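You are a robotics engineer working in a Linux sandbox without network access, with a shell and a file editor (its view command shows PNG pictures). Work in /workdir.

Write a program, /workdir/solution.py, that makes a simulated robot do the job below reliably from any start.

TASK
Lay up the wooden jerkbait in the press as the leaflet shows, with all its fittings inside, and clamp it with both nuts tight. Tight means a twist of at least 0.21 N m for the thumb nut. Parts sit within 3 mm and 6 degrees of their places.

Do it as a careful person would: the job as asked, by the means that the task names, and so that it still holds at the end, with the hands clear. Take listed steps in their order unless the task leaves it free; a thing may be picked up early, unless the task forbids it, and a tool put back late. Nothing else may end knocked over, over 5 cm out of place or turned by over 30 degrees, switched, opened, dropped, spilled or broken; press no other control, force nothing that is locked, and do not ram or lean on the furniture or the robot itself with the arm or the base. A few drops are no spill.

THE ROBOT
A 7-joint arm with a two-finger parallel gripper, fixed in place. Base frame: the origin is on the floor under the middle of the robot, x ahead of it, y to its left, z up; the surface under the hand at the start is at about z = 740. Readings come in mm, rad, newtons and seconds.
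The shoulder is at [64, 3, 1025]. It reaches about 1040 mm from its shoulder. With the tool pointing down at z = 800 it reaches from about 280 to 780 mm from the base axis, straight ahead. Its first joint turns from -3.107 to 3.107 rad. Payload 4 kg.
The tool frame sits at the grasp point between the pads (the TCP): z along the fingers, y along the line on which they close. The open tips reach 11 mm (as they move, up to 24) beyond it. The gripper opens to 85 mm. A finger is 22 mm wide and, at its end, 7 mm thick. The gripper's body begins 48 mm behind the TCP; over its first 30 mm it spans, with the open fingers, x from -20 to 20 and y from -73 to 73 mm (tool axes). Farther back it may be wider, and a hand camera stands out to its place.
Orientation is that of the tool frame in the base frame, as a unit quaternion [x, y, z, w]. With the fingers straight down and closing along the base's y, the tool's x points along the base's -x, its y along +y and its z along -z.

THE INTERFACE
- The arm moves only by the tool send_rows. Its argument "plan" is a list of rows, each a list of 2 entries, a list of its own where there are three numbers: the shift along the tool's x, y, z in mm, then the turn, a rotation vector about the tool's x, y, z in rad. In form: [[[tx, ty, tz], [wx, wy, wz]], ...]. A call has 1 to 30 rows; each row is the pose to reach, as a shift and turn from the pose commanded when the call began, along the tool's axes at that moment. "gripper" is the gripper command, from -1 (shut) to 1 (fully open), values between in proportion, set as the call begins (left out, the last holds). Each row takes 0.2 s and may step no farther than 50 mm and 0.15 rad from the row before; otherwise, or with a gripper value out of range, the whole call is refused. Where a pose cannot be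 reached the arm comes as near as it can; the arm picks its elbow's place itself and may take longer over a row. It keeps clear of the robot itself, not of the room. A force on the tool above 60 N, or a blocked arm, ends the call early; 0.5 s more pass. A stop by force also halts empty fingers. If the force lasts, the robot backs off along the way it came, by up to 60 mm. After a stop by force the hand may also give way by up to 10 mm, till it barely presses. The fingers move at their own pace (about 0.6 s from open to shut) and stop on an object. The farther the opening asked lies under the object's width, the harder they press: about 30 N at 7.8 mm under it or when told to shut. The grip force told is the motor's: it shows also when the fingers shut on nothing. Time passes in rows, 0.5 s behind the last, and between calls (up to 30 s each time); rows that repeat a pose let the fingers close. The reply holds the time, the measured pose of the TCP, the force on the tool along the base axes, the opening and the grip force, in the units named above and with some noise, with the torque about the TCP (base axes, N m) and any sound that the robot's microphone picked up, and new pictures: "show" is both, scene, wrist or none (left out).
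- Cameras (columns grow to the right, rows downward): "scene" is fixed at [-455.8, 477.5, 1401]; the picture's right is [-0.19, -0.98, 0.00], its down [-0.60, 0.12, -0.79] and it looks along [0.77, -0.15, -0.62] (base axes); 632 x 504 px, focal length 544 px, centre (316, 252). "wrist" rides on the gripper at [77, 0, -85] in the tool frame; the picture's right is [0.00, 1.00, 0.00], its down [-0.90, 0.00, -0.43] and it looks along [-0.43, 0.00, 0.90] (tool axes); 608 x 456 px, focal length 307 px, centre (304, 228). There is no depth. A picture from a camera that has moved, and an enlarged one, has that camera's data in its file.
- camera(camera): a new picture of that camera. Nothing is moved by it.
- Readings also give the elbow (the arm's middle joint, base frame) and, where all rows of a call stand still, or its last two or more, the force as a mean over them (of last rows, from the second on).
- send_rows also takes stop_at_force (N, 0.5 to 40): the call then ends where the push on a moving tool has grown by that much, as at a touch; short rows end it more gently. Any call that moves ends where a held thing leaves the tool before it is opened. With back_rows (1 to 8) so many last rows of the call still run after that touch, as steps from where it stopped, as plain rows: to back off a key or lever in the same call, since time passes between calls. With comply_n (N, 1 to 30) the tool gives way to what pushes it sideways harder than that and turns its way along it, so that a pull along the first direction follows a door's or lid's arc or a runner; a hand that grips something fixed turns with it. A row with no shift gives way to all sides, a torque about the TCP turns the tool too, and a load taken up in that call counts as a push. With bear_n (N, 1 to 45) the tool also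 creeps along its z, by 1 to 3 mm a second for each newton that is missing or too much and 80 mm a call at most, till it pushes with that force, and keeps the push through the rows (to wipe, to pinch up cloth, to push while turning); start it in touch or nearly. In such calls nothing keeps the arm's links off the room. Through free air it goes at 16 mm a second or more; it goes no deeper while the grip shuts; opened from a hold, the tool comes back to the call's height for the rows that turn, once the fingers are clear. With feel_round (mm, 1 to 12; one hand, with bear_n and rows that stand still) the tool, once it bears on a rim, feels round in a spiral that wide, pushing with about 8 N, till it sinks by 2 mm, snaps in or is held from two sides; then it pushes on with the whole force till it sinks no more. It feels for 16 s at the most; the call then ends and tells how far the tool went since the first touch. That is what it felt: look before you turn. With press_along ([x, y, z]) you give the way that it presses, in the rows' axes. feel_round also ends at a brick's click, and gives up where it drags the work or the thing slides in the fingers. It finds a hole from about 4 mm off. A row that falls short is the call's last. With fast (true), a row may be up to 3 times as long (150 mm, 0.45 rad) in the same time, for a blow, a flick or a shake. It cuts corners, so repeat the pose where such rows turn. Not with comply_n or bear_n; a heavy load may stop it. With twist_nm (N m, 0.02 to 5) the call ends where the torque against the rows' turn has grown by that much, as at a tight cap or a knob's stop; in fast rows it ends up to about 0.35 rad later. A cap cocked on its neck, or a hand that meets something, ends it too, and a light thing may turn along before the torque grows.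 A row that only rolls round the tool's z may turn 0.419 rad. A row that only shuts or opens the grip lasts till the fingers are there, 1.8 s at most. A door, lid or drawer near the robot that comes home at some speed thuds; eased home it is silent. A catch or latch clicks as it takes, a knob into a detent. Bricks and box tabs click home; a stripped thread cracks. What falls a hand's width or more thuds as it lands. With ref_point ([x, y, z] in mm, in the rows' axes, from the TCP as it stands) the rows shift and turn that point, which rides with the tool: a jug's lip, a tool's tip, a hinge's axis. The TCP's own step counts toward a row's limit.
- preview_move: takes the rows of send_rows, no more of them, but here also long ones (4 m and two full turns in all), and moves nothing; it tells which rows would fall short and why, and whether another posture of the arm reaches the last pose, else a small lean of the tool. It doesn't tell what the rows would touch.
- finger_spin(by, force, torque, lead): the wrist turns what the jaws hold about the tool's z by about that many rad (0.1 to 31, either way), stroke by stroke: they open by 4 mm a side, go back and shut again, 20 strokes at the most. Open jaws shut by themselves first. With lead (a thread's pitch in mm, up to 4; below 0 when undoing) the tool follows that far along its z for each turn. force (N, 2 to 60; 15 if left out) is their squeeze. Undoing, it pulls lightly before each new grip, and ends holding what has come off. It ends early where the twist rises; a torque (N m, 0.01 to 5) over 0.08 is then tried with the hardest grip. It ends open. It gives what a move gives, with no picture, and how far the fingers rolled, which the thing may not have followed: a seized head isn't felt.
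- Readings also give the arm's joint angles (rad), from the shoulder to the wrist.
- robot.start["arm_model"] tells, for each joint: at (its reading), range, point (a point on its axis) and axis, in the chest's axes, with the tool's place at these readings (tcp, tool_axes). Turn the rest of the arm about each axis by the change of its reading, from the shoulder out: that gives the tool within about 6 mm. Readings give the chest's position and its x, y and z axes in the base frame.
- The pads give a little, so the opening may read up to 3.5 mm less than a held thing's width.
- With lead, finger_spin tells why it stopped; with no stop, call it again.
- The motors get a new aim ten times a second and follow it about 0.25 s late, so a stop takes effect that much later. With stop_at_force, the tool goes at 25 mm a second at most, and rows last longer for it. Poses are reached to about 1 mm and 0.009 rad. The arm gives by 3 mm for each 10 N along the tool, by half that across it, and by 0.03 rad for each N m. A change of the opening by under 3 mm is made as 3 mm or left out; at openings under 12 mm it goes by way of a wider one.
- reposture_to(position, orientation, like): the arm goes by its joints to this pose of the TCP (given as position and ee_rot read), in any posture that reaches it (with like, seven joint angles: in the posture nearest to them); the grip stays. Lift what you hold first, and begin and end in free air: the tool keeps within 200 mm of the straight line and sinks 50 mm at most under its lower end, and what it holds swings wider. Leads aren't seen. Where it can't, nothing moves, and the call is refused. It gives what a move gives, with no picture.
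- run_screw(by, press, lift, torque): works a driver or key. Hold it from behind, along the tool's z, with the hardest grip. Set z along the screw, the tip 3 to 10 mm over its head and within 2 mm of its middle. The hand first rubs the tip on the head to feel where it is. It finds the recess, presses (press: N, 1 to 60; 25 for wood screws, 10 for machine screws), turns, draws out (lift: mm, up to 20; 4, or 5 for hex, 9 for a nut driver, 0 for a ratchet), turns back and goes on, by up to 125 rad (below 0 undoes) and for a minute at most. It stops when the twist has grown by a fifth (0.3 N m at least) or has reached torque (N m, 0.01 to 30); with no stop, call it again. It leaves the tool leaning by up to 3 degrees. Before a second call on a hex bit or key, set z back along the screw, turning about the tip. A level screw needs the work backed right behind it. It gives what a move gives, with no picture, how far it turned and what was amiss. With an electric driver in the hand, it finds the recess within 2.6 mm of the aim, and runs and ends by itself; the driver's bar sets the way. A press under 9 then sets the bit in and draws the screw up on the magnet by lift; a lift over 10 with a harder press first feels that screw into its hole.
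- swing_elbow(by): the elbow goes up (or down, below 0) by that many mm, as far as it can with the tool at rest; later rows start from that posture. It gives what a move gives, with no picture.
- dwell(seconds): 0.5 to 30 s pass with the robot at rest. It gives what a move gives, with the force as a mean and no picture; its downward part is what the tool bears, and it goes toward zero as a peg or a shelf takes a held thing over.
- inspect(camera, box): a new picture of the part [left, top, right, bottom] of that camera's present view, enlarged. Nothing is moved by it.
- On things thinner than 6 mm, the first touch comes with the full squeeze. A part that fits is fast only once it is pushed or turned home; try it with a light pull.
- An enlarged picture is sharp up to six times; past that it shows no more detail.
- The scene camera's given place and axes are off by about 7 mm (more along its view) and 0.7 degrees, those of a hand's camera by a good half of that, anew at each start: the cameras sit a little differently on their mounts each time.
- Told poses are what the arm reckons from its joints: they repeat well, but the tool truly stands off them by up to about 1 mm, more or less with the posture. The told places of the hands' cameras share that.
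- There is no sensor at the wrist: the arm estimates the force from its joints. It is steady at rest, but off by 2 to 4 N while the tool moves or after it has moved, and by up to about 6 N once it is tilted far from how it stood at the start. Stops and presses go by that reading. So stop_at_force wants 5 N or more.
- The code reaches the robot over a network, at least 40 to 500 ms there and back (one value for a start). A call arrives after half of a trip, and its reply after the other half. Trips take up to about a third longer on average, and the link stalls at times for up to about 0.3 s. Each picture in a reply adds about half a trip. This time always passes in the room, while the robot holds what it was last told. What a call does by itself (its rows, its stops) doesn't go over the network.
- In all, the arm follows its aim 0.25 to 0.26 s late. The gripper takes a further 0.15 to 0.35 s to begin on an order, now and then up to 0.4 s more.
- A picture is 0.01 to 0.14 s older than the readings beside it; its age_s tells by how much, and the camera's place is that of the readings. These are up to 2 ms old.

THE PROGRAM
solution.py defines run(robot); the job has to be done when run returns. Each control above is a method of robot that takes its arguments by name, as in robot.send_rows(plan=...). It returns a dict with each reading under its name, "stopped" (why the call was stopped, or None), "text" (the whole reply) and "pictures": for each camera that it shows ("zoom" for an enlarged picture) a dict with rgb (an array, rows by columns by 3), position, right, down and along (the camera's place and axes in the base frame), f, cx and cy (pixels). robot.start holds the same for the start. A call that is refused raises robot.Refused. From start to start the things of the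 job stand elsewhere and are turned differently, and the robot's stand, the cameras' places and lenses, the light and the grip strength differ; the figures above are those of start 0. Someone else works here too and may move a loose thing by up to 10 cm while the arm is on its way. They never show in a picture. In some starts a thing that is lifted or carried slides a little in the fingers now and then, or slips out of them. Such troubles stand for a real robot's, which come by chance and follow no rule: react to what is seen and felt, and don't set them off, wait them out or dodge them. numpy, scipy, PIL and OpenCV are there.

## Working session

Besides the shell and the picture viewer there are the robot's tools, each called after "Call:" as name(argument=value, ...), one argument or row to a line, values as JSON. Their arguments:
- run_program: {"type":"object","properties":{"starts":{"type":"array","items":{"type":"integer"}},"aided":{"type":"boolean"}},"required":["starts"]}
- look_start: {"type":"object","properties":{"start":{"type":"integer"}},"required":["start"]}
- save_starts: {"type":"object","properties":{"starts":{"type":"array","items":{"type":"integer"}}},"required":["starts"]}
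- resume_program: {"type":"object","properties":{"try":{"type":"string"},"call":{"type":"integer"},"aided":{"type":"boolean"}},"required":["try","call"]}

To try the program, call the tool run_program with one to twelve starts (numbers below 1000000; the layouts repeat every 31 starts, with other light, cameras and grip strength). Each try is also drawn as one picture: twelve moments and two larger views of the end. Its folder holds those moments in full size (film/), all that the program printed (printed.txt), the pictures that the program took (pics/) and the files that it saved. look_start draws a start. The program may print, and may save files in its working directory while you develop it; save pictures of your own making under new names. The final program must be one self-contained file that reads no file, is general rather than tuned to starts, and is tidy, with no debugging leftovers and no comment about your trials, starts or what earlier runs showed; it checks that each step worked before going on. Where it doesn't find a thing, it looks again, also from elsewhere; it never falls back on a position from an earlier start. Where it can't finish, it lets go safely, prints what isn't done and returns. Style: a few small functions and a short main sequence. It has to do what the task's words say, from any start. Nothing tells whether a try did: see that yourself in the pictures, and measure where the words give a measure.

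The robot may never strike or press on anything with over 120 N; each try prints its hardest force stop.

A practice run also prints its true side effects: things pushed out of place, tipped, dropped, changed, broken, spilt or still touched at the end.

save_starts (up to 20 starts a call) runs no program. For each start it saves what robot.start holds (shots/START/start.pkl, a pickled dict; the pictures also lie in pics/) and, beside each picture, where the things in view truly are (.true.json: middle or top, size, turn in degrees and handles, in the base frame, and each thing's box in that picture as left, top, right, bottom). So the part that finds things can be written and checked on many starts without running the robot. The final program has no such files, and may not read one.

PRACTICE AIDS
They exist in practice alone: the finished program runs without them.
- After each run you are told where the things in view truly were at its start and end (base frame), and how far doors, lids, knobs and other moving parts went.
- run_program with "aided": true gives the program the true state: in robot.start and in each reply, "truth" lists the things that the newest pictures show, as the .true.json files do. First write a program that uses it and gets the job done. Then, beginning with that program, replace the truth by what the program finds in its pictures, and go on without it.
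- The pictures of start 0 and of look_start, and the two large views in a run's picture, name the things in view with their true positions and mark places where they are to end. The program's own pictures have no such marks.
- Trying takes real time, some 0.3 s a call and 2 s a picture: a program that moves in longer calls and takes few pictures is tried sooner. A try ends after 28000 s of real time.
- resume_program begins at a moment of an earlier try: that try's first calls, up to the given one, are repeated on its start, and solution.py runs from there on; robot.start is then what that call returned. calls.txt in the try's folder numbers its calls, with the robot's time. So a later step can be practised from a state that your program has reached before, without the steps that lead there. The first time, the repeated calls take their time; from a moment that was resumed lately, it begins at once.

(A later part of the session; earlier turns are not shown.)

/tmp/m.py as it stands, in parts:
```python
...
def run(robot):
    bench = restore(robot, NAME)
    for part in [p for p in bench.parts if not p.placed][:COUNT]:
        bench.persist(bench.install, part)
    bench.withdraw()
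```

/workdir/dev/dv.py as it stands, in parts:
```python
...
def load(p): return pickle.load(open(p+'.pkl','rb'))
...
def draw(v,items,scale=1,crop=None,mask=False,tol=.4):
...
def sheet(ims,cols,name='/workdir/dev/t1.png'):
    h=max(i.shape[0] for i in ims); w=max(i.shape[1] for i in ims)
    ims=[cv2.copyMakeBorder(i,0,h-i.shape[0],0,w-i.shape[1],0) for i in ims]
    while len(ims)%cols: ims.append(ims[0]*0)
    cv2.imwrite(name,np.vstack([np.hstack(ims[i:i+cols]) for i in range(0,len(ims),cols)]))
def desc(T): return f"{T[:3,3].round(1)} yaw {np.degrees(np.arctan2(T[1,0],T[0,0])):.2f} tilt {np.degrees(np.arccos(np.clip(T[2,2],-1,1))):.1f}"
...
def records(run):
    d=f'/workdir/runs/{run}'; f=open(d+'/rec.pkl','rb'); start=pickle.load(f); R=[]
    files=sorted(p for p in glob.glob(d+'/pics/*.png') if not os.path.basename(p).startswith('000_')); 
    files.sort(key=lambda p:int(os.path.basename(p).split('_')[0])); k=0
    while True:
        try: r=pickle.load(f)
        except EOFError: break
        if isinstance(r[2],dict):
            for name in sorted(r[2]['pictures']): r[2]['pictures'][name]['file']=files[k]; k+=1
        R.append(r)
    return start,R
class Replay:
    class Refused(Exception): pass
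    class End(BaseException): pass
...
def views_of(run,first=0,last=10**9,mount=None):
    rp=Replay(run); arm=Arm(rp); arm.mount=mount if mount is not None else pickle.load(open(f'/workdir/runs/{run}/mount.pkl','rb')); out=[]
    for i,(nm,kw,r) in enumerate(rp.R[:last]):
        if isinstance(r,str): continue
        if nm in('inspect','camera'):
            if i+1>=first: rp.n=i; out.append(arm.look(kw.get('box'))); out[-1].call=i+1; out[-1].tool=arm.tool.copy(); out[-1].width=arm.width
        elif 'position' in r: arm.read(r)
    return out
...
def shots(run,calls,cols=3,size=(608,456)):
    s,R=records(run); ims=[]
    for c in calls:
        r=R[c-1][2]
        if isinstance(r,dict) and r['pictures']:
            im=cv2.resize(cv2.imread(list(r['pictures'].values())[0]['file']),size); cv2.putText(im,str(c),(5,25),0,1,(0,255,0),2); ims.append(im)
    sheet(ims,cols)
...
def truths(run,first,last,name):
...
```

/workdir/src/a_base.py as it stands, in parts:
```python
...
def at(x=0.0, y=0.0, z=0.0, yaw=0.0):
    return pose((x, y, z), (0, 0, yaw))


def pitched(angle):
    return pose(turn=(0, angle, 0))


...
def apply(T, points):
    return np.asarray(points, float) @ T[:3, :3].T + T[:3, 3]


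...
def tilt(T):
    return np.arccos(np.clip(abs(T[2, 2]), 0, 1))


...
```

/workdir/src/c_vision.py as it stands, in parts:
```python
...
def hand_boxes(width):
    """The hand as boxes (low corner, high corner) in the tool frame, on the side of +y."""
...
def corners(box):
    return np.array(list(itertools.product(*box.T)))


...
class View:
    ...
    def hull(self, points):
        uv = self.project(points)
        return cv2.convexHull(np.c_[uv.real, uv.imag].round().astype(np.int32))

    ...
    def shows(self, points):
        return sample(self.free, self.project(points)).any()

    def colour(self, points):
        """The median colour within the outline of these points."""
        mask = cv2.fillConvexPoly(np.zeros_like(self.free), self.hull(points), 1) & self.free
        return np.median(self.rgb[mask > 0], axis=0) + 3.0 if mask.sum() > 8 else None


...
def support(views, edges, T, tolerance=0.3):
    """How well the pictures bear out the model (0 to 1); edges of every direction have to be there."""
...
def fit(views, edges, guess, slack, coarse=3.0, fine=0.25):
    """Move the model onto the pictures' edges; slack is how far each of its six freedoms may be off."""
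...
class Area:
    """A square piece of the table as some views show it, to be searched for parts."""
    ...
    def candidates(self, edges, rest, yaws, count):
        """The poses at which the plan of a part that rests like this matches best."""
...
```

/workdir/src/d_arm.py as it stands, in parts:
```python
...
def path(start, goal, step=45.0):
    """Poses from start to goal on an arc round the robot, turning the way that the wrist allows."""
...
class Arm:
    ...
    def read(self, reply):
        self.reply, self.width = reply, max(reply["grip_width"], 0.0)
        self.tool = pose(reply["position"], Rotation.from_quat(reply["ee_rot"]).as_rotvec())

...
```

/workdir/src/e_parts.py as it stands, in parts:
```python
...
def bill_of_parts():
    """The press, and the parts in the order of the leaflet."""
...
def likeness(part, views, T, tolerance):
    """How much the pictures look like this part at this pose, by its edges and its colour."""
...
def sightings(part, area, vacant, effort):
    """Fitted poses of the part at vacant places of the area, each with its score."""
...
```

```bash
cd /workdir && cut -c1-200 runs/025_start81/log.txt | head -80; cat dev/m_resume.py; cat dev/state.py
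```

```text
[1] pick wire harness [  1.21 582.01 773.1    0.28  -0.21   0.35] grasp [ 1.21 -2.37 23.59] 0.41 [ 0.96  0.09 -0.2   1.97  0.03  0.67 -0.02]
[6]   confirm wire harness 0.55 shift [ 0.22 -0.28  0.54] at [270.21 544.63 750.06] tilt 0.0
[9]   feel None short 0.21 [-0.9, 1.0, -0.6]
[10]   confirm wire harness 0.6 shift [-0.01  0.2   0.15] at [270.2  544.82 750.2 ] tilt 0.0
[12]   feel stop short 12.89 [-1.1, 0.3, -0.1]
[12] TROUBLE I get no hold of the wire harness
[14] pick wire harness [  1.21 582.11 773.79   0.28  -0.21   0.36] grasp [ 1.21 -2.37 23.59] 0.41 [ 0.69  0.66 -0.61  1.83  0.55  0.41 -0.09]
[19]   confirm wire harness 0.55 shift [-0.13  0.24  0.28] at [270.07 545.07 750.48] tilt 0.0
[22]   feel None short 0.05 [-0.1, 2.7, -0.5]
[23]   confirm wire harness 0.57 shift [-0.01  0.08 -0.14] at [270.06 545.14 750.34] tilt 0.0
[25]   feel stop short 15.56 [-0.1, 2.2, 0.0]
[25] TROUBLE I get no hold of the wire harness
[28] pick wire harness [  1.22 627.55 774.07   0.28   0.11  -0.39] grasp [-45.21  -0.    23.71] 0.4 [ 1.2   0.32 -0.05  1.56  0.02  1.26 -0.01]
[33]   confirm wire harness 0.69 shift [-0.02 -0.3   0.01] at [270.04 544.84 750.35] tilt 0.0
[36]   feel None short 0.12 [-0.7, 0.2, -0.6]
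[37]   confirm wire harness 0.69 shift [-0.01  0.02  0.  ] at [270.03 544.86 750.35] tilt 0.0
[39]   feel None short 1.97 [-1.0, -3.2, 4.7]
[40]   width 1.9 31.8
[42] place wire harness [  0.7  467.31 799.98  -1.28  -0.39  -0.12]
[46]   host grooved half 0.81 0.77 shift [-0.34  0.22  0.29] at [380.82 324.51 772.72] tilt 0.0
[47]   in hand 0.15 0.5 moved [-1.34 -0.05 -0.48] [10.53 -0.08  5.23]
[50]   in hand 0.15 0.45 moved [-0.22  0.   -0.08] [10.56  0.    3.48]
[50]   host grooved half 0.8 0.38 shift [ 0.01 -0.02  0.04] at [380.83 324.49 772.75] tilt 0.0
[52]   feel None short -0.43 [-0.7, 1.2, 0.1]
[58]   host grooved half 0.84 0.82 shift [ 0.42 -0.27  0.22] at [381.25 324.22 772.97] tilt 0.0
[58]   confirm wire harness 0.63 shift [ 0.47 -0.36 -3.28] at [381.55 323.96 770.6 ] tilt 0.0
[58] CHECK wire harness 0.67 [-0.39  0.05 -0.37]
[58] pick medium weight [  0.33 611.3  784.55  -0.85   0.    -0.01] grasp [ 0.    0.   24.05] 0.0 [ 1.15  0.34  0.2   2.18 -0.04  0.33 -0.15]
[63]   confirm medium weight 0.83 shift [-0.11  0.18 -0.96] at [638.79 197.55 759.53] tilt 0.001
[66]   feel None short -0.08 [0.5, 0.2, 0.6]
[67]   confirm medium weight 0.86 shift [-0.01 -0.01  0.06] at [638.77 197.54 759.6 ] tilt 0.001
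[69]   feel None short 0.25 [0.1, 0.2, 0.1]
[70]   width 11.5 38.9
[72] place medium weight [  0.7  479.47 807.27   0.03  -0.     0.  ]
[76]   host grooved half 0.88 0.82 shift [ 0.22  0.19 -0.16] at [381.46 324.41 772.81] tilt 0.0
[77]   in hand 0.15 0.69 moved [-0.02  0.02 -0.02] [-0.19  3.79  0.01]
[80]   in hand 0.15 0.69 moved [-0.04  0.    0.18] [0.04 3.58 0.  ]
[80]   host grooved half 0.87 0.6 shift [-0.02  0.01 -0.  ] at [381.44 324.42 772.81] tilt 0.0
[82]   feel None short 0.23 [-0.5, 1.6, 1.4]
[88]   host grooved half 0.79 0.76 shift [-0.17 -0.05 -0.64] at [381.27 324.37 772.16] tilt 0.0
[88]   confirm medium weight 0.86 shift [0.36 0.04 0.05] at [426.95 309.61 774.22] tilt 0.0
[88] CHECK medium weight 0.37 [-0.28 -0.23  0.05]
[88] pick large weight [  0.3  451.58 782.62   0.23  -0.03  -0.02] grasp [-0.    0.   24.04] 0.0 [ 0.53  0.37  0.03  2.09 -0.18  0.39  0.35]
[93]   confirm large weight 0.8 shift [-0.11  0.28  0.96] at [492.16 132.6  759.56] tilt 0.001
[96]   feel None short -0.1 [-0.7, 0.3, -0.1]
[97]   confirm large weight 0.81 shift [-0.02  0.11  0.17] at [492.14 132.72 759.73] tilt 0.001
[99]   feel None short 0.03 [0.1, 0.2, -0.3]
[100]   width 13.6 38.8
[102] place large weight [  0.77 472.62 806.24  -0.05   0.     0.  ]
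[106]   host grooved half 0.84 0.81 shift [0.17 0.34 0.68] at [381.45 324.71 772.84] tilt 0.0
[107]   in hand 0.15 0.68 moved [-0.12  0.02 -0.07] [-0.01  2.1  -0.  ]
[110]   in hand 0.15 0.66 moved [-0.06  0.02  0.13] [ 0.07  3.83 -0.  ]
[110]   host grooved half 0.84 0.66 shift [-0.01 -0.01  0.04] at [381.44 324.7  772.88] tilt 0.0
[112]   feel None short 0.39 [0.4, 1.6, 1.2]
[118]   host grooved half 0.78 0.75 shift [ 0.07 -0.34 -0.47] at [381.51 324.36 772.42] tilt 0.0
[118]   confirm large weight 0.85 shift [-0.18  0.11 -0.  ] at [398.77 329.15 774.42] tilt 0.0
[118] CHECK large weight 0.21 [ 0.21  0.01 -0.  ]
[118] pick small weight [  0.22 568.55 784.26   0.04  -0.01  -0.  ] grasp [-0.    0.   24.04] 0.0 [ 1.11  0.36  0.19  2.12 -0.05  0.37 -0.12]
[123]   confirm small weight 0.82 shift [-0.18  0.04 -0.23] at [614.91 123.5  759.99] tilt 0.001
[126]   feel None short -0.22 [-0.2, 1.1, 0.7]
[127]   confirm small weight 0.84 shift [-0.01 -0.01  0.13] at [614.9  123.49 760.11] tilt 0.001
[129]   feel None short -0.55 [-0.2, 0.2, 1.0]
[130]   width 9.1 38.7
[132] place small weight [  0.82 466.92 805.9   -0.88  -0.    -0.  ]
[136]   host grooved half 0.77 0.73 shift [-0.22  0.24 -0.01] at [381.29 324.6  772.4 ] tilt 0.0
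[137]   in hand 0.15 0.71 moved [0.32 0.04 1.92] [ 0.05 -6.34 -0.01]
[140]   in hand 0.15 0.67 moved [-0.08  0.    0.19] [-0.12  4.38  0.01]
[140]   host grooved half 0.78 0.51 shift [-0.   -0.02 -0.01] at [381.28 324.58 772.39] tilt 0.0
[142]   feel None short 1.51 [-0.5, 1.6, 4.7]
[148]   host grooved half 0.75 0.7 shift [-0.    0.    0.56] at [381.28 324.58 772.95] tilt 0.0
[148]   confirm small weight 0.85 shift [-0.64 -0.12 -0.38] at [376.92 341.95 775.02] tilt 0.0
[148] CHECK small weight 0.44 [0.2  0.39 0.07]
[148] pick rattle [  0.35 543.05 784.45   0.44  -0.01  -0.  ] grasp [-0.    0.   24.05] 0.0 [ 0.58  0.35 -0.05  2.13 -0.11  0.37  0.29]
[153]   confirm rattle 0.83 shift [ 0.02  0.19 -0.37] at [570.55 185.58 760.04] tilt 0.0
[156]   feel None short -0.09 [0.0, 1.2, -0.2]
[157]   confirm rattle 0.83 shift [-0.06  0.07 -0.21] at [570.49 185.65 759.83] tilt 0.0
[159]   feel None short -0.38 [0.4, 0.5, 0.2]
[160]   width 11.5 39.0
[162] place rattle [  0.77 445.55 806.62   0.22  -0.    -0.  ]
[166]   host grooved half 0.73 0.7 shift [ 0.06  0.01 -0.6 ] at [381.34 324.59 772.35] tilt 0.0
def restore(robot, name):
    import pickle
    S = pickle.load(open(f"/workdir/dev/state_{name}.pkl", "rb"))
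    robot.start = dict(robot.dwell(seconds=0.5), pictures=S["start"]["pictures"])
    bench = Bench(robot)
    bench.arm.mount, bench.leaflet, bench.clear_spot = S["mount"], S["leaflet"], S["spot"]
    for p, (a, b, c) in zip([bench.press] + bench.parts, S["parts"]):
        p.pose, p.last_seen, p.placed = a, b, c
    return bench

def run(robot):
    bench = restore(robot, NAME)
    for part in [p for p in bench.parts if not p.placed][:COUNT]:
        bench.persist(bench.install, part)
    bench.withdraw()
"""state.py run call srcdir : dump the Bench state at this call of a run"""
import sys,glob,pickle
sys.path.insert(0,'/workdir/dev')
import dv
from dv import *
run,call=sys.argv[1],int(sys.argv[2])
G={}; exec(open(f'/workdir/runs/{run}/solution.py').read().split('# ---- development recorder')[0],G); G['log']=lambda *a:None
rp=Replay(run,call); box={}; init=G['Bench'].__init__
def grab(self,r): box['b']=self; init(self,r)
G['Bench'].__init__=grab
spot={}; pick=G['Bench'].pick
def pk(self,part): spot.setdefault('s',apply(part.pose,(0,0,-17))); pick(self,part)
G['Bench'].pick=pk
try: G['run'](rp)
except rp.End as e: print(e)
b=box['b']
pickle.dump(dict(start=rp.start,mount=b.arm.mount,leaflet=b.leaflet,spot=spot.get('s'),parts=[(p.pose,p.last_seen,p.placed) for p in [b.press]+b.parts]),open(f'/workdir/dev/state_{run}_{call}.pkl','wb'))
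print([(p.name,p.placed,p.pose is not None) for p in b.parts])
```

```bash
cd /workdir && cut -c1-200 runs/025_start81/log.txt | sed -n '100,200p'; ls runs/025_start81; cat runs/025_start81/printed.txt | tail -5
```

```text
[208]   host grooved half 0.67 0.59 shift [-0.02 -0.15 -0.86] at [381.42 324.55 772.08] tilt 0.0
[208]   confirm head dowel 0.84 shift [ 0.2  -0.3  -0.02] at [418.46 285.64 774.07] tilt 0.0
[208] CHECK head dowel 0.36 [-0.33  0.14 -0.02]
[208] find tail dowel [602.23 100.74 760.79]
[223] found tail dowel 0.54 [572.68 -18.2  754.48] 0.87
[223] pick tail dowel [ -0.02 520.06 772.53   0.78  -0.33   0.33] grasp [-7.31  0.11 19.3 ] 0.4 [ 0.51  0.01  0.33  2.05 -0.01  0.66  0.01]
[228]   confirm tail dowel 0.83 shift [0.09 1.13 3.48] at [572.77 -17.06 757.96] tilt 0.854
[231]   feel None short 0.0 [1.0, 1.1, 0.7]
[232]   confirm tail dowel 0.78 shift [-0.03  0.06  0.13] at [572.74 -17.   758.09] tilt 0.855
[234]   feel None short 4.38 [0.8, 1.9, 5.4]
[235]   width 8.0 38.6
[237] place tail dowel [  0.87 428.32 804.81   0.1    0.05  -0.5 ]
[241]   host grooved half 0.74 0.71 shift [-0.2  -0.1   0.89] at [381.22 324.45 772.97] tilt 0.0
[242]   in hand 0.07 0.5 moved [-7.95 -0.01  0.46] [  0.15 -49.87  -0.01]
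[245]   in hand 0.15 0.61 moved [-0.83 -0.   -0.19] [  0.2  -82.69  -0.07]
[245]   host grooved half 0.74 0.57 shift [-0.01 -0.01  0.02] at [381.21 324.43 772.99] tilt 0.0
[247]   feel stop short 1.54 [-0.6, 1.1, 0.7]
[250] pick tail dowel [  0.87 457.88 806.17  -1.19   0.     0.  ] grasp [ 0.    0.   24.02] 0.0 [ 0.81  0.32 -0.06  1.56  0.02  1.26 -0.02]
[255]   confirm tail dowel 0.26 shift [ 0.43 -0.55 -4.32] at [354.84 350.12 777.83] tilt 0.216
[255] TROUBLE the tail dowel is not where I expected it
[256] find tail dowel [354.4  350.67 782.15]
[271] found tail dowel 0.52 [291.24 383.96 766.27] 0.19
[271] TROUBLE I can't get at the tail dowel
[272] find tail dowel [291.24 383.96 766.27]
[287] found tail dowel 0.49 [471.99 265.18 768.17] 0.4
[287] TROUBLE I can't get at the tail dowel
[288] find tail dowel [471.99 265.18 768.17]
[343] found tail dowel 0.45 [ 89.57 590.4  758.38] 0.13
[343] TROUBLE I can't get at the tail dowel
[344] find tail dowel [ 89.57 590.4  758.38]
[359] found tail dowel 0.52 [ 90.7  590.16 764.1 ] 0.08
[359] TROUBLE I can't get at the tail dowel
[360] find tail dowel [ 90.7  590.16 764.1 ]
[375] found tail dowel 0.47 [158.53 646.   758.5 ] 1.27
[375] pick tail dowel [  1.43 640.07 777.47  -0.63  -0.39  -0.54] grasp [-13.23  -0.09  21.34] 0.6 [ 1.23  0.12 -0.32  1.94  0.07  0.67 -0.06]
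[380]   confirm tail dowel 0.46 shift [-1.25 -1.2   2.27] at [157.28 644.8  760.78] tilt 1.468
[384]   feel None short -0.28 [-1.2, -0.1, 0.2]
[385]   confirm tail dowel 0.44 shift [-0.3   0.02 -0.39] at [156.98 644.82 760.39] tilt 1.524
[385] TROUBLE the tail dowel is not where I expected it
[388] find tail dowel [157.28 644.8  760.78]
[403] found tail dowel 0.48 [163.14 594.47 757.66] 1.41
[403] pick tail dowel [  1.42 590.44 778.03  -0.64  -0.37  -0.49] grasp [-17.58   0.07  19.07] 0.8 [ 1.4   0.25 -0.03  1.77  0.02  0.71 -0.01]
[408]   confirm tail dowel 0.37 shift [-0.3  -0.23  2.33] at [162.84 594.23 759.98] tilt 1.297
[408] TROUBLE the tail dowel is not where I expected it
[409] find tail dowel [163.14 594.47 757.66]
[464] found tail dowel 0.45 [420.15 281.57 767.9 ] 0.13
[465] TROUBLE I can't get at the tail dowel
[466] find tail dowel [420.15 281.57 767.9 ]
[521] found tail dowel 0.41 [371.51 374.65 757.49] 0.1
[521] TROUBLE I can't get at the tail dowel
[522] find tail dowel [371.51 374.65 757.49]
[537] found tail dowel 0.51 [426.01 336.85 765.32] 0.17
[537] TROUBLE I can't get at the tail dowel
[538] find tail dowel [426.01 336.85 765.32]
[553] found tail dowel 0.49 [256.95 536.46 758.12] 1.51
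[553] pick tail dowel [  1.21 581.76 780.85  -0.52   0.21   0.36] grasp [-22.     0.07  13.2 ] 1.1 [ 0.38  0.   -0.36  2.06  0.    0.66  0.  ]
[558]   confirm tail dowel 0.2 shift [2.38 0.79 2.88] at [259.33 537.25 761.  ] tilt 1.561
[558] TROUBLE the tail dowel is not where I expected it
[559] find tail dowel [256.95 536.46 758.12]
[614] found tail dowel 0.43 [205.77 547.28 762.08] 1.33
[614] pick tail dowel [  1.32 552.31 781.71  -0.49  -0.29  -0.55] grasp [-15.25  -0.1   20.11] 0.7 [ 0.11  0.2  -0.07  1.83  0.02  0.69 -0.02]
[619]   confirm tail dowel 0.38 shift [-0.18  0.41 -2.19] at [205.59 547.68 759.88] tilt 1.291
[619] TROUBLE the tail dowel is not where I expected it
Traceback (most recent call last):
  File "solution.py", line 1382, in run
    try: _run(rec)
         ~~~~^^^^^
  File "solution.py", line 1354, in run
    bench.persist(bench.install, part)
    ~~~~~~~~~~~~~^^^^^^^^^^^^^^^^^^^^^
  File "solution.py", line 1328, in persist
    return step(*arguments)
  File "solution.py", line 1298, in install
    self.pick(part)
    ~~~~~~~~~^^^^^^
  File "solution.py", line 1100, in pick
    self.confirm(part, views, part.edges)
    ~~~~~~~~~~~~^^^^^^^^^^^^^^^^^^^^^^^^^
  File "solution.py", line 1030, in confirm
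    raise Trouble(f"the {part.name} is not where I expected it")
<run_path>.Trouble: the tail dowel is not where I expected it
calls.txt
film
film.png
log.txt
pics
printed.txt
rec.pkl
solution.py
    ~~~~~~~~~~~~^^^^^^^^^^^^^^^^^^^^^^^^^
  File "solution.py", line 1030, in confirm
    raise Trouble(f"the {part.name} is not where I expected it")
<run_path>.Trouble: the tail dowel is not where I expected it
calls 621 cpu 84
```

```bash
cd /workdir/dev && cat > t.py <<'E'
from dv import *
import shutil
S=pickle.load(open(glob.glob('state_021_start81_*.pkl')[0],'rb'))
print(glob.glob('state_021*'))
pickle.dump(S['mount'],open('/workdir/runs/025_start81/mount.pkl','wb'))
truths('025_start81',223,300,'tail')
shots('025_start81',[242,245,253,255,259,260,263,264,268],3,(456,342))
E
python3 t.py
```

```text
['state_021_start81_110.pkl']
```

View /workdir/dev/t1.png

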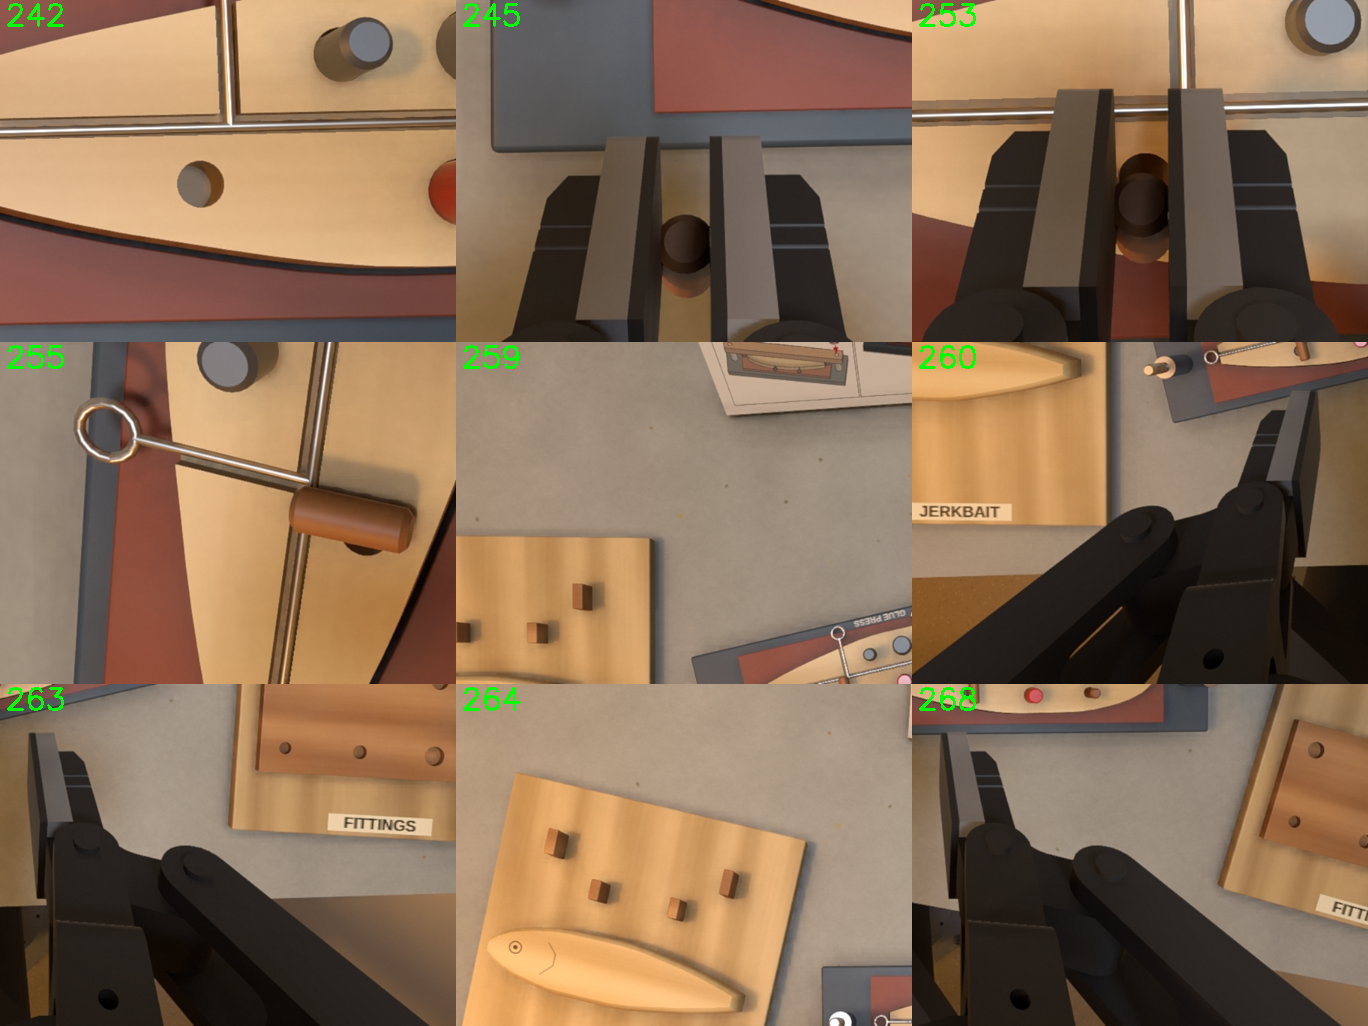

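```bash
cd /workdir/dev && cat > t.py <<'E'
from dv import *
def log(*a): print(*a)
import dv; dv.log=log
V=views_of('025_start81',240,272)
print([v.call for v in V])
press,parts=bill_of_parts(); p=parts[7]
close=[v for v in V if v.call in(253,254,255)]
close=[v for v in V if 250<v.call<=255]
c=np.array([354.4,350.67,782.15])
t=time.time()
A=Area(close,c,50,1.0)
f=sorted(sightings(p,A,lambda *a:True,1),key=lambda e:-e[0]); print(time.time()-t)
for s,T,_ in f[:4]: print(round(s,2),desc(T))
T0=f[0][1]
over=[v for v in V if v.call>256]
vs=[v for v in over if v.shows(apply(T0,p.points[::7]))]
print([v.call for v in vs])
T=fit(vs,p.edges,T0,p.slack,2)
print(desc(T),support(vs,p.edges,T,.25),likeness(p,vs,T,.25),[v.colour(apply(T,p.points/2)) for v in vs])
A=Area(over,c,200,1.0)
for rest,yaws in p.rests:
    C=A.candidates(p.edges,rest,yaws,60)
    print(rest[2,3],round(tilt(rest),2),[(k,round(likeness(p,vs,T,1),2)) for k,T in enumerate(C) if norm(T[:2,3]-T0[:2,3])<6])
sheet([draw(v,[(p.edges,T0)],crop=(T0[:3,3],70),mask=True) for v in close+vs],3)
E
python3 t.py
```

```text
Traceback (most recent call last):
  File "/workdir/dev/t.py", line 4, in <module>
    V=views_of('025_start81',240,272)
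  File "/workdir/dev/dv.py", line 76, in views_of
    rp=Replay(run); arm=Arm(rp); arm.mount=mount if mount is not None else pickle.load(open(f'/workdir/runs/{run}/mount.pkl','rb')); out=[]
                        ~~~^^^^
  File "lure", line 467, in __init__
KeyError: 'wrist'
```

View /workdir/dev/t1.png

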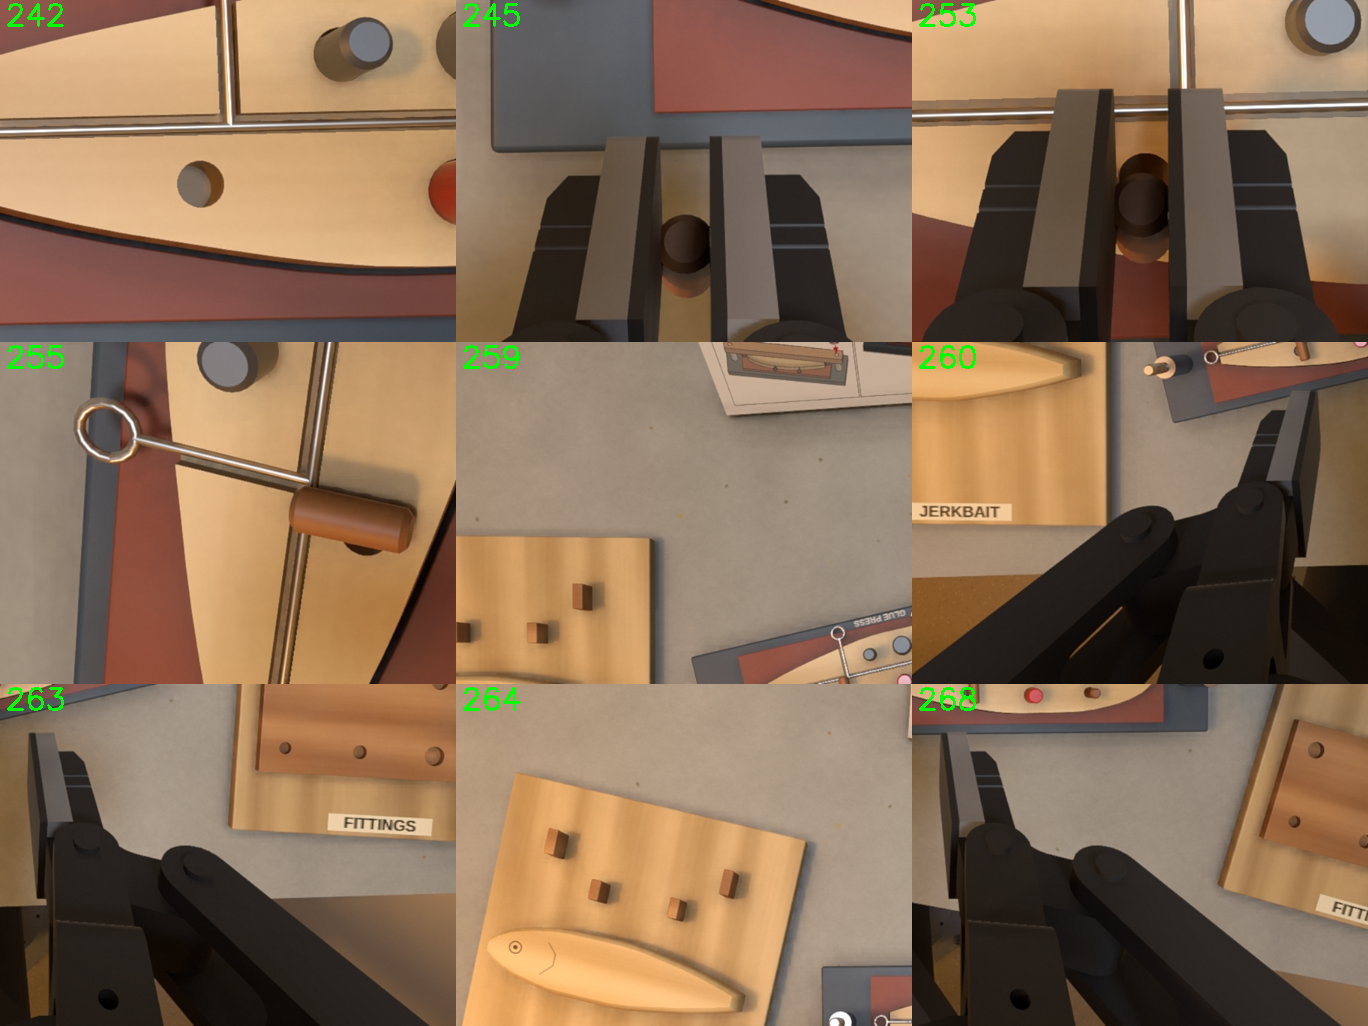

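```bash
cd /workdir/dev && ls ../runs/025_start81/pics/*.png | wc -l; ls ../runs/025_start81/pics/ | head -4; python3 - <<'E'
import re
s=open('dv.py').read()
s=s.replace("""    files.sort(key=lambda p:int(os.path.basename(p).split('_')[0])); k=0
""","""    files.sort(key=lambda p:int(os.path.basename(p).split('_')[0])); k=0
    if 'wrist' not in (start.get('pictures') or {}): start=dict(start,pictures=pickle.load(open(sorted(glob.glob(f'/workdir/dev/state_*_{run.split("_")[1]}_*.pkl'))[0],'rb'))['start']['pictures'])
""")
open('dv.py','w').write(s)
E
cat > t0.py <<'E'
from dv import *
s,R=records('025_start81')
print(sum(len(r[2]['pictures']) for r in R if isinstance(r[2],dict)))
for i in range(238,256): print(i+1,R[i][0],[os.path.basename(p['file']) for p in R[i][2]['pictures'].values()])
E
python3 t0.py
```

```text
351
126_zoom.json
126_zoom.png
131_zoom.json
131_zoom.png
350
239 inspect ['379_zoom.png']
240 send_rows []
241 inspect ['386_zoom.png']
242 inspect ['388_zoom.png']
243 send_rows []
244 send_rows []
245 inspect ['389_zoom.png']
246 send_rows []
247 send_rows []
248 send_rows []
249 send_rows []
250 reposture_to []
251 send_rows []
252 send_rows []
253 inspect ['392_zoom.png']
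254 send_rows []
255 inspect ['401_zoom.png']
256 send_rows []
```

```bash
cd /workdir/dev && python3 - <<'E'
s=open('dv.py').read()
s=s.replace("""            for name in sorted(r[2]['pictures']): r[2]['pictures'][name]['file']=files[k]; k+=1
""","""            for name in sorted(r[2]['pictures']):
                P=r[2]['pictures'][name]
                if k==0 and norm(np.subtract(json.load(open(files[0][:-3]+'json'))['position'],P['position']))>.01: k=1
                P['file']=files[k]; k+=1
""")
open('dv.py','w').write(s)
E
python3 t0.py | tail -4; python3 t.py
```

```text
253 inspect ['401_zoom.png']
254 send_rows []
255 inspect ['403_zoom.png']
256 send_rows []
[241, 242, 245, 253, 255, 258, 259, 260, 261, 263, 264, 265, 266, 268, 269, 270, 271]
0.42765140533447266
0.75 [346.  337.4 776.5] yaw -74.73 tilt 91.0
0.47 [371.7 372.7 761.6] yaw 0.22 tilt 3.7
0.44 [378.8 362.6 773.9] yaw -18.09 tilt 91.5
0.43 [374.1 373.1 775.8] yaw 0.28 tilt 14.3
[258, 259, 265, 266, 268, 270]
[346.1 337.5 776.4] yaw 35.56 tilt 87.2 0.4994593550449838 0.4994593550449838 [None, array([164., 105.,  67.]), None, array([180., 114.,  73.]), array([196. , 125. ,  82.5]), None]
750.0 0.0 []
759.0 0.0 []
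765.0 0.0 []
776.0 0.0 []
744.0 1.57 [(17, np.float64(0.47))]
753.0 1.57 [(44, np.float64(0.37))]
762.0 1.57 [(42, np.float64(0.42))]
776.0 1.57 [(34, np.float64(0.44))]
749.0 0.9 []
758.0 0.9 [(39, np.float64(0.42))]
```

View /workdir/dev/t1.png

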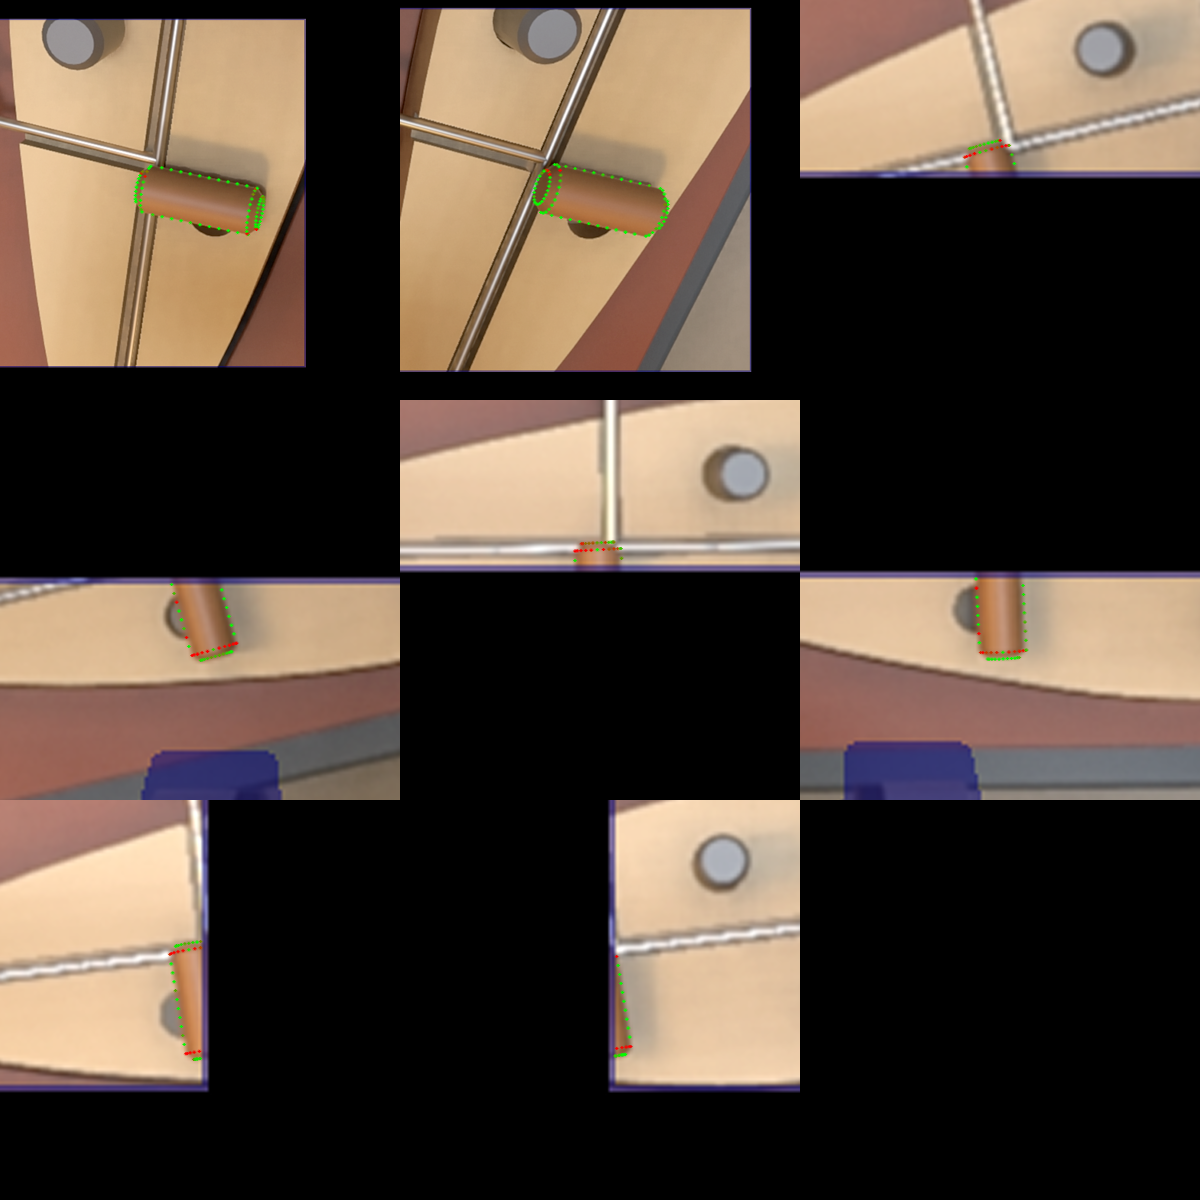

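```bash
cd /workdir/dev && cat > t.py <<'E'
from dv import *
def log(*a): pass
import dv; dv.log=log
V=views_of('025_start81',242,245)
press,parts=bill_of_parts(); p=parts[7]
ims=[]
for v in V:
    res=[]
    for x in range(-14,15,4):
      for z in (14,20,26):
        for a in np.arange(-1.4,1.5,.35):
            G=v.tool@at(x,0,z)@pitched(a)
            for _ in range(2): G=fit([v],p.edges,G,(4,.3,4,.005,.2,.001),2.0)
            res.append((support([v],p.edges,G),G))
    res.sort(key=lambda e:-e[0]); seen=[]
    for s,G in res:
        H=inv(v.tool)@G; key=np.r_[H[:3,3],20*np.arctan(H[0,2]/H[2,2])]
        if all(norm(key-k)>2 for k in seen):
            seen.append(key); print(v.call,round(s,2),H[:3,3],'pitch',round(key[3]/20,2)); ims.append(draw(v,[(p.edges,G)],crop=(G[:3,3],35),mask=True))
            if len(seen)==3: break
sheet(ims,3)
E
python3 t.py
```

```text
242 0.69 [-3.07  0.01 22.08] pitch 0.81
242 0.68 [-11.49  -0.1   26.97] pitch -0.69
242 0.67 [-9.39  0.06 24.45] pitch -0.69
245 0.82 [ 0.37 -0.04 13.9 ] pitch 1.04
245 0.8 [-5.78 -0.06 23.8 ] pitch 1.0
245 0.77 [-3.77  0.05 20.42] pitch 1.04
```

View /workdir/dev/t1.png

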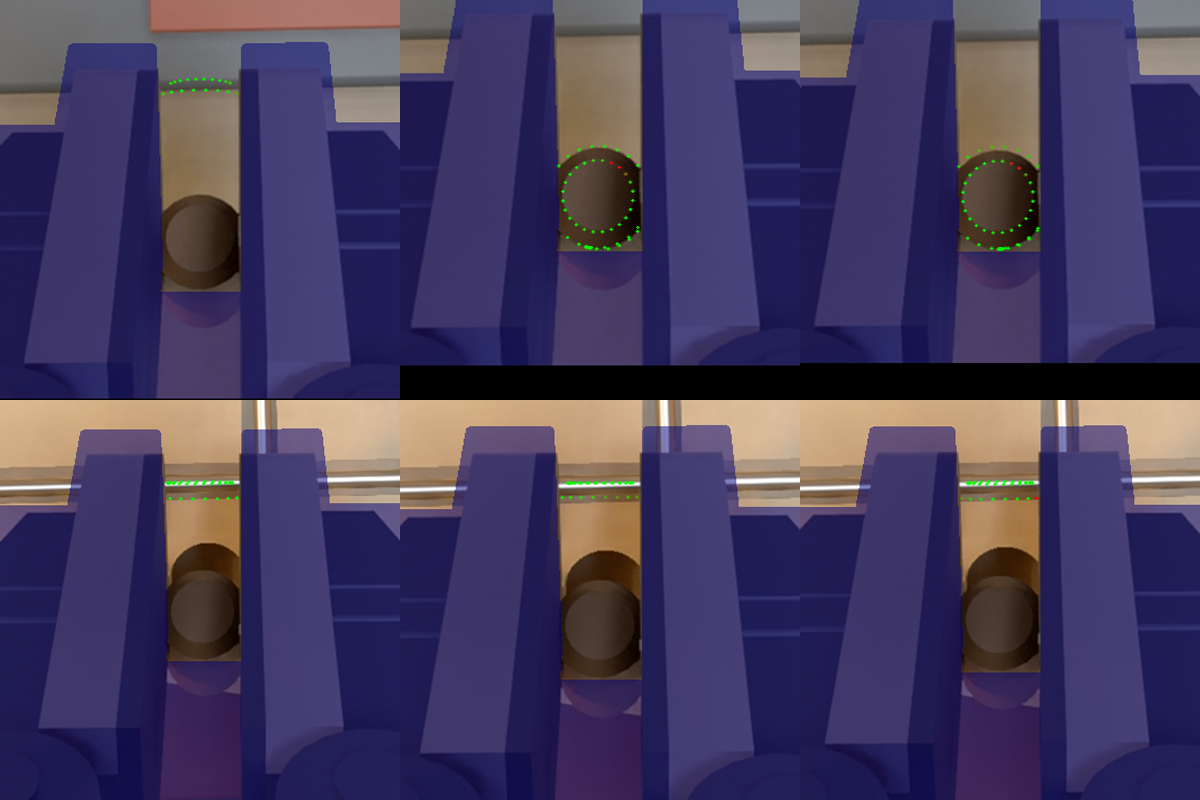

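```bash
cd /workdir/dev && cat > t.py <<'E'
from dv import *
def log(*a): pass
import dv; dv.log=log
V=views_of('025_start81',47,242)
V=[v for v in V if v.call in (47,50,80,140,200,242)]
ims=[]
for v in V:
    im=(255*(v.rgb/255.)**.55).astype(np.uint8)[...,::-1].copy()
    for k,b in enumerate(hand_boxes(v.width)[:5]):
        for s in (1,-1): cv2.polylines(im,[v.hull(apply(v.tool,corners(b)*(1,s,1)))],True,[(0,0,255),(0,255,0),(255,0,0),(0,255,255),(255,0,255)][k],1)
    cv2.putText(im,f'{v.call} w{v.width}',(5,25),0,.8,(0,255,0),2); ims.append(cv2.resize(im,(486,365)))
sheet(ims,3)
E
python3 t.py; grep -h "dowel" ../runs/017_start50/log.txt | cut -c1-170 | head -20
```

```text
[51] found head dowel 0.7 [738.39 115.29 758.48] 0.0
[225] pick head dowel [  0.17 688.14 782.5   -0.95  -0.     0.  ] grasp [ 0.    0.   24.02] 0.0 [ 0.28  0.34 -0.34  2.19  0.16  0.34  0.04]
[230]   confirm head dowel 0.83 shift [-0.32 -0.06  0.26] at [738.07 115.23 758.74] tilt 0.0
[233]   confirm head dowel 0.81 shift [-0.01 -0.02  0.05] at [738.06 115.22 758.78] tilt 0.0
[238] place head dowel [  0.67 457.81 807.16   0.05  -0.     0.  ]
[254]   confirm head dowel 0.71 shift [-0.38  0.03  1.28] at [417.51 285.86 775.74] tilt 0.0
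[254] CHECK head dowel 0.44 [ 0.04 -0.41  0.13]
[254] find tail dowel [601.86 100.33 759.15]
[269] found tail dowel 0.47 [468.72 265.49 761.42] 0.1
[269] TROUBLE I can't get at the tail dowel
[270] TROUBLE I can't get at the tail dowel
[271] TROUBLE I can't get at the tail dowel
[272] TROUBLE I can't get at the tail dowel
[273] TROUBLE I can't get at the tail dowel
[274] TROUBLE I can't get at the tail dowel
[275] TROUBLE I can't get at the tail dowel
[276] TROUBLE I can't get at the tail dowel
```

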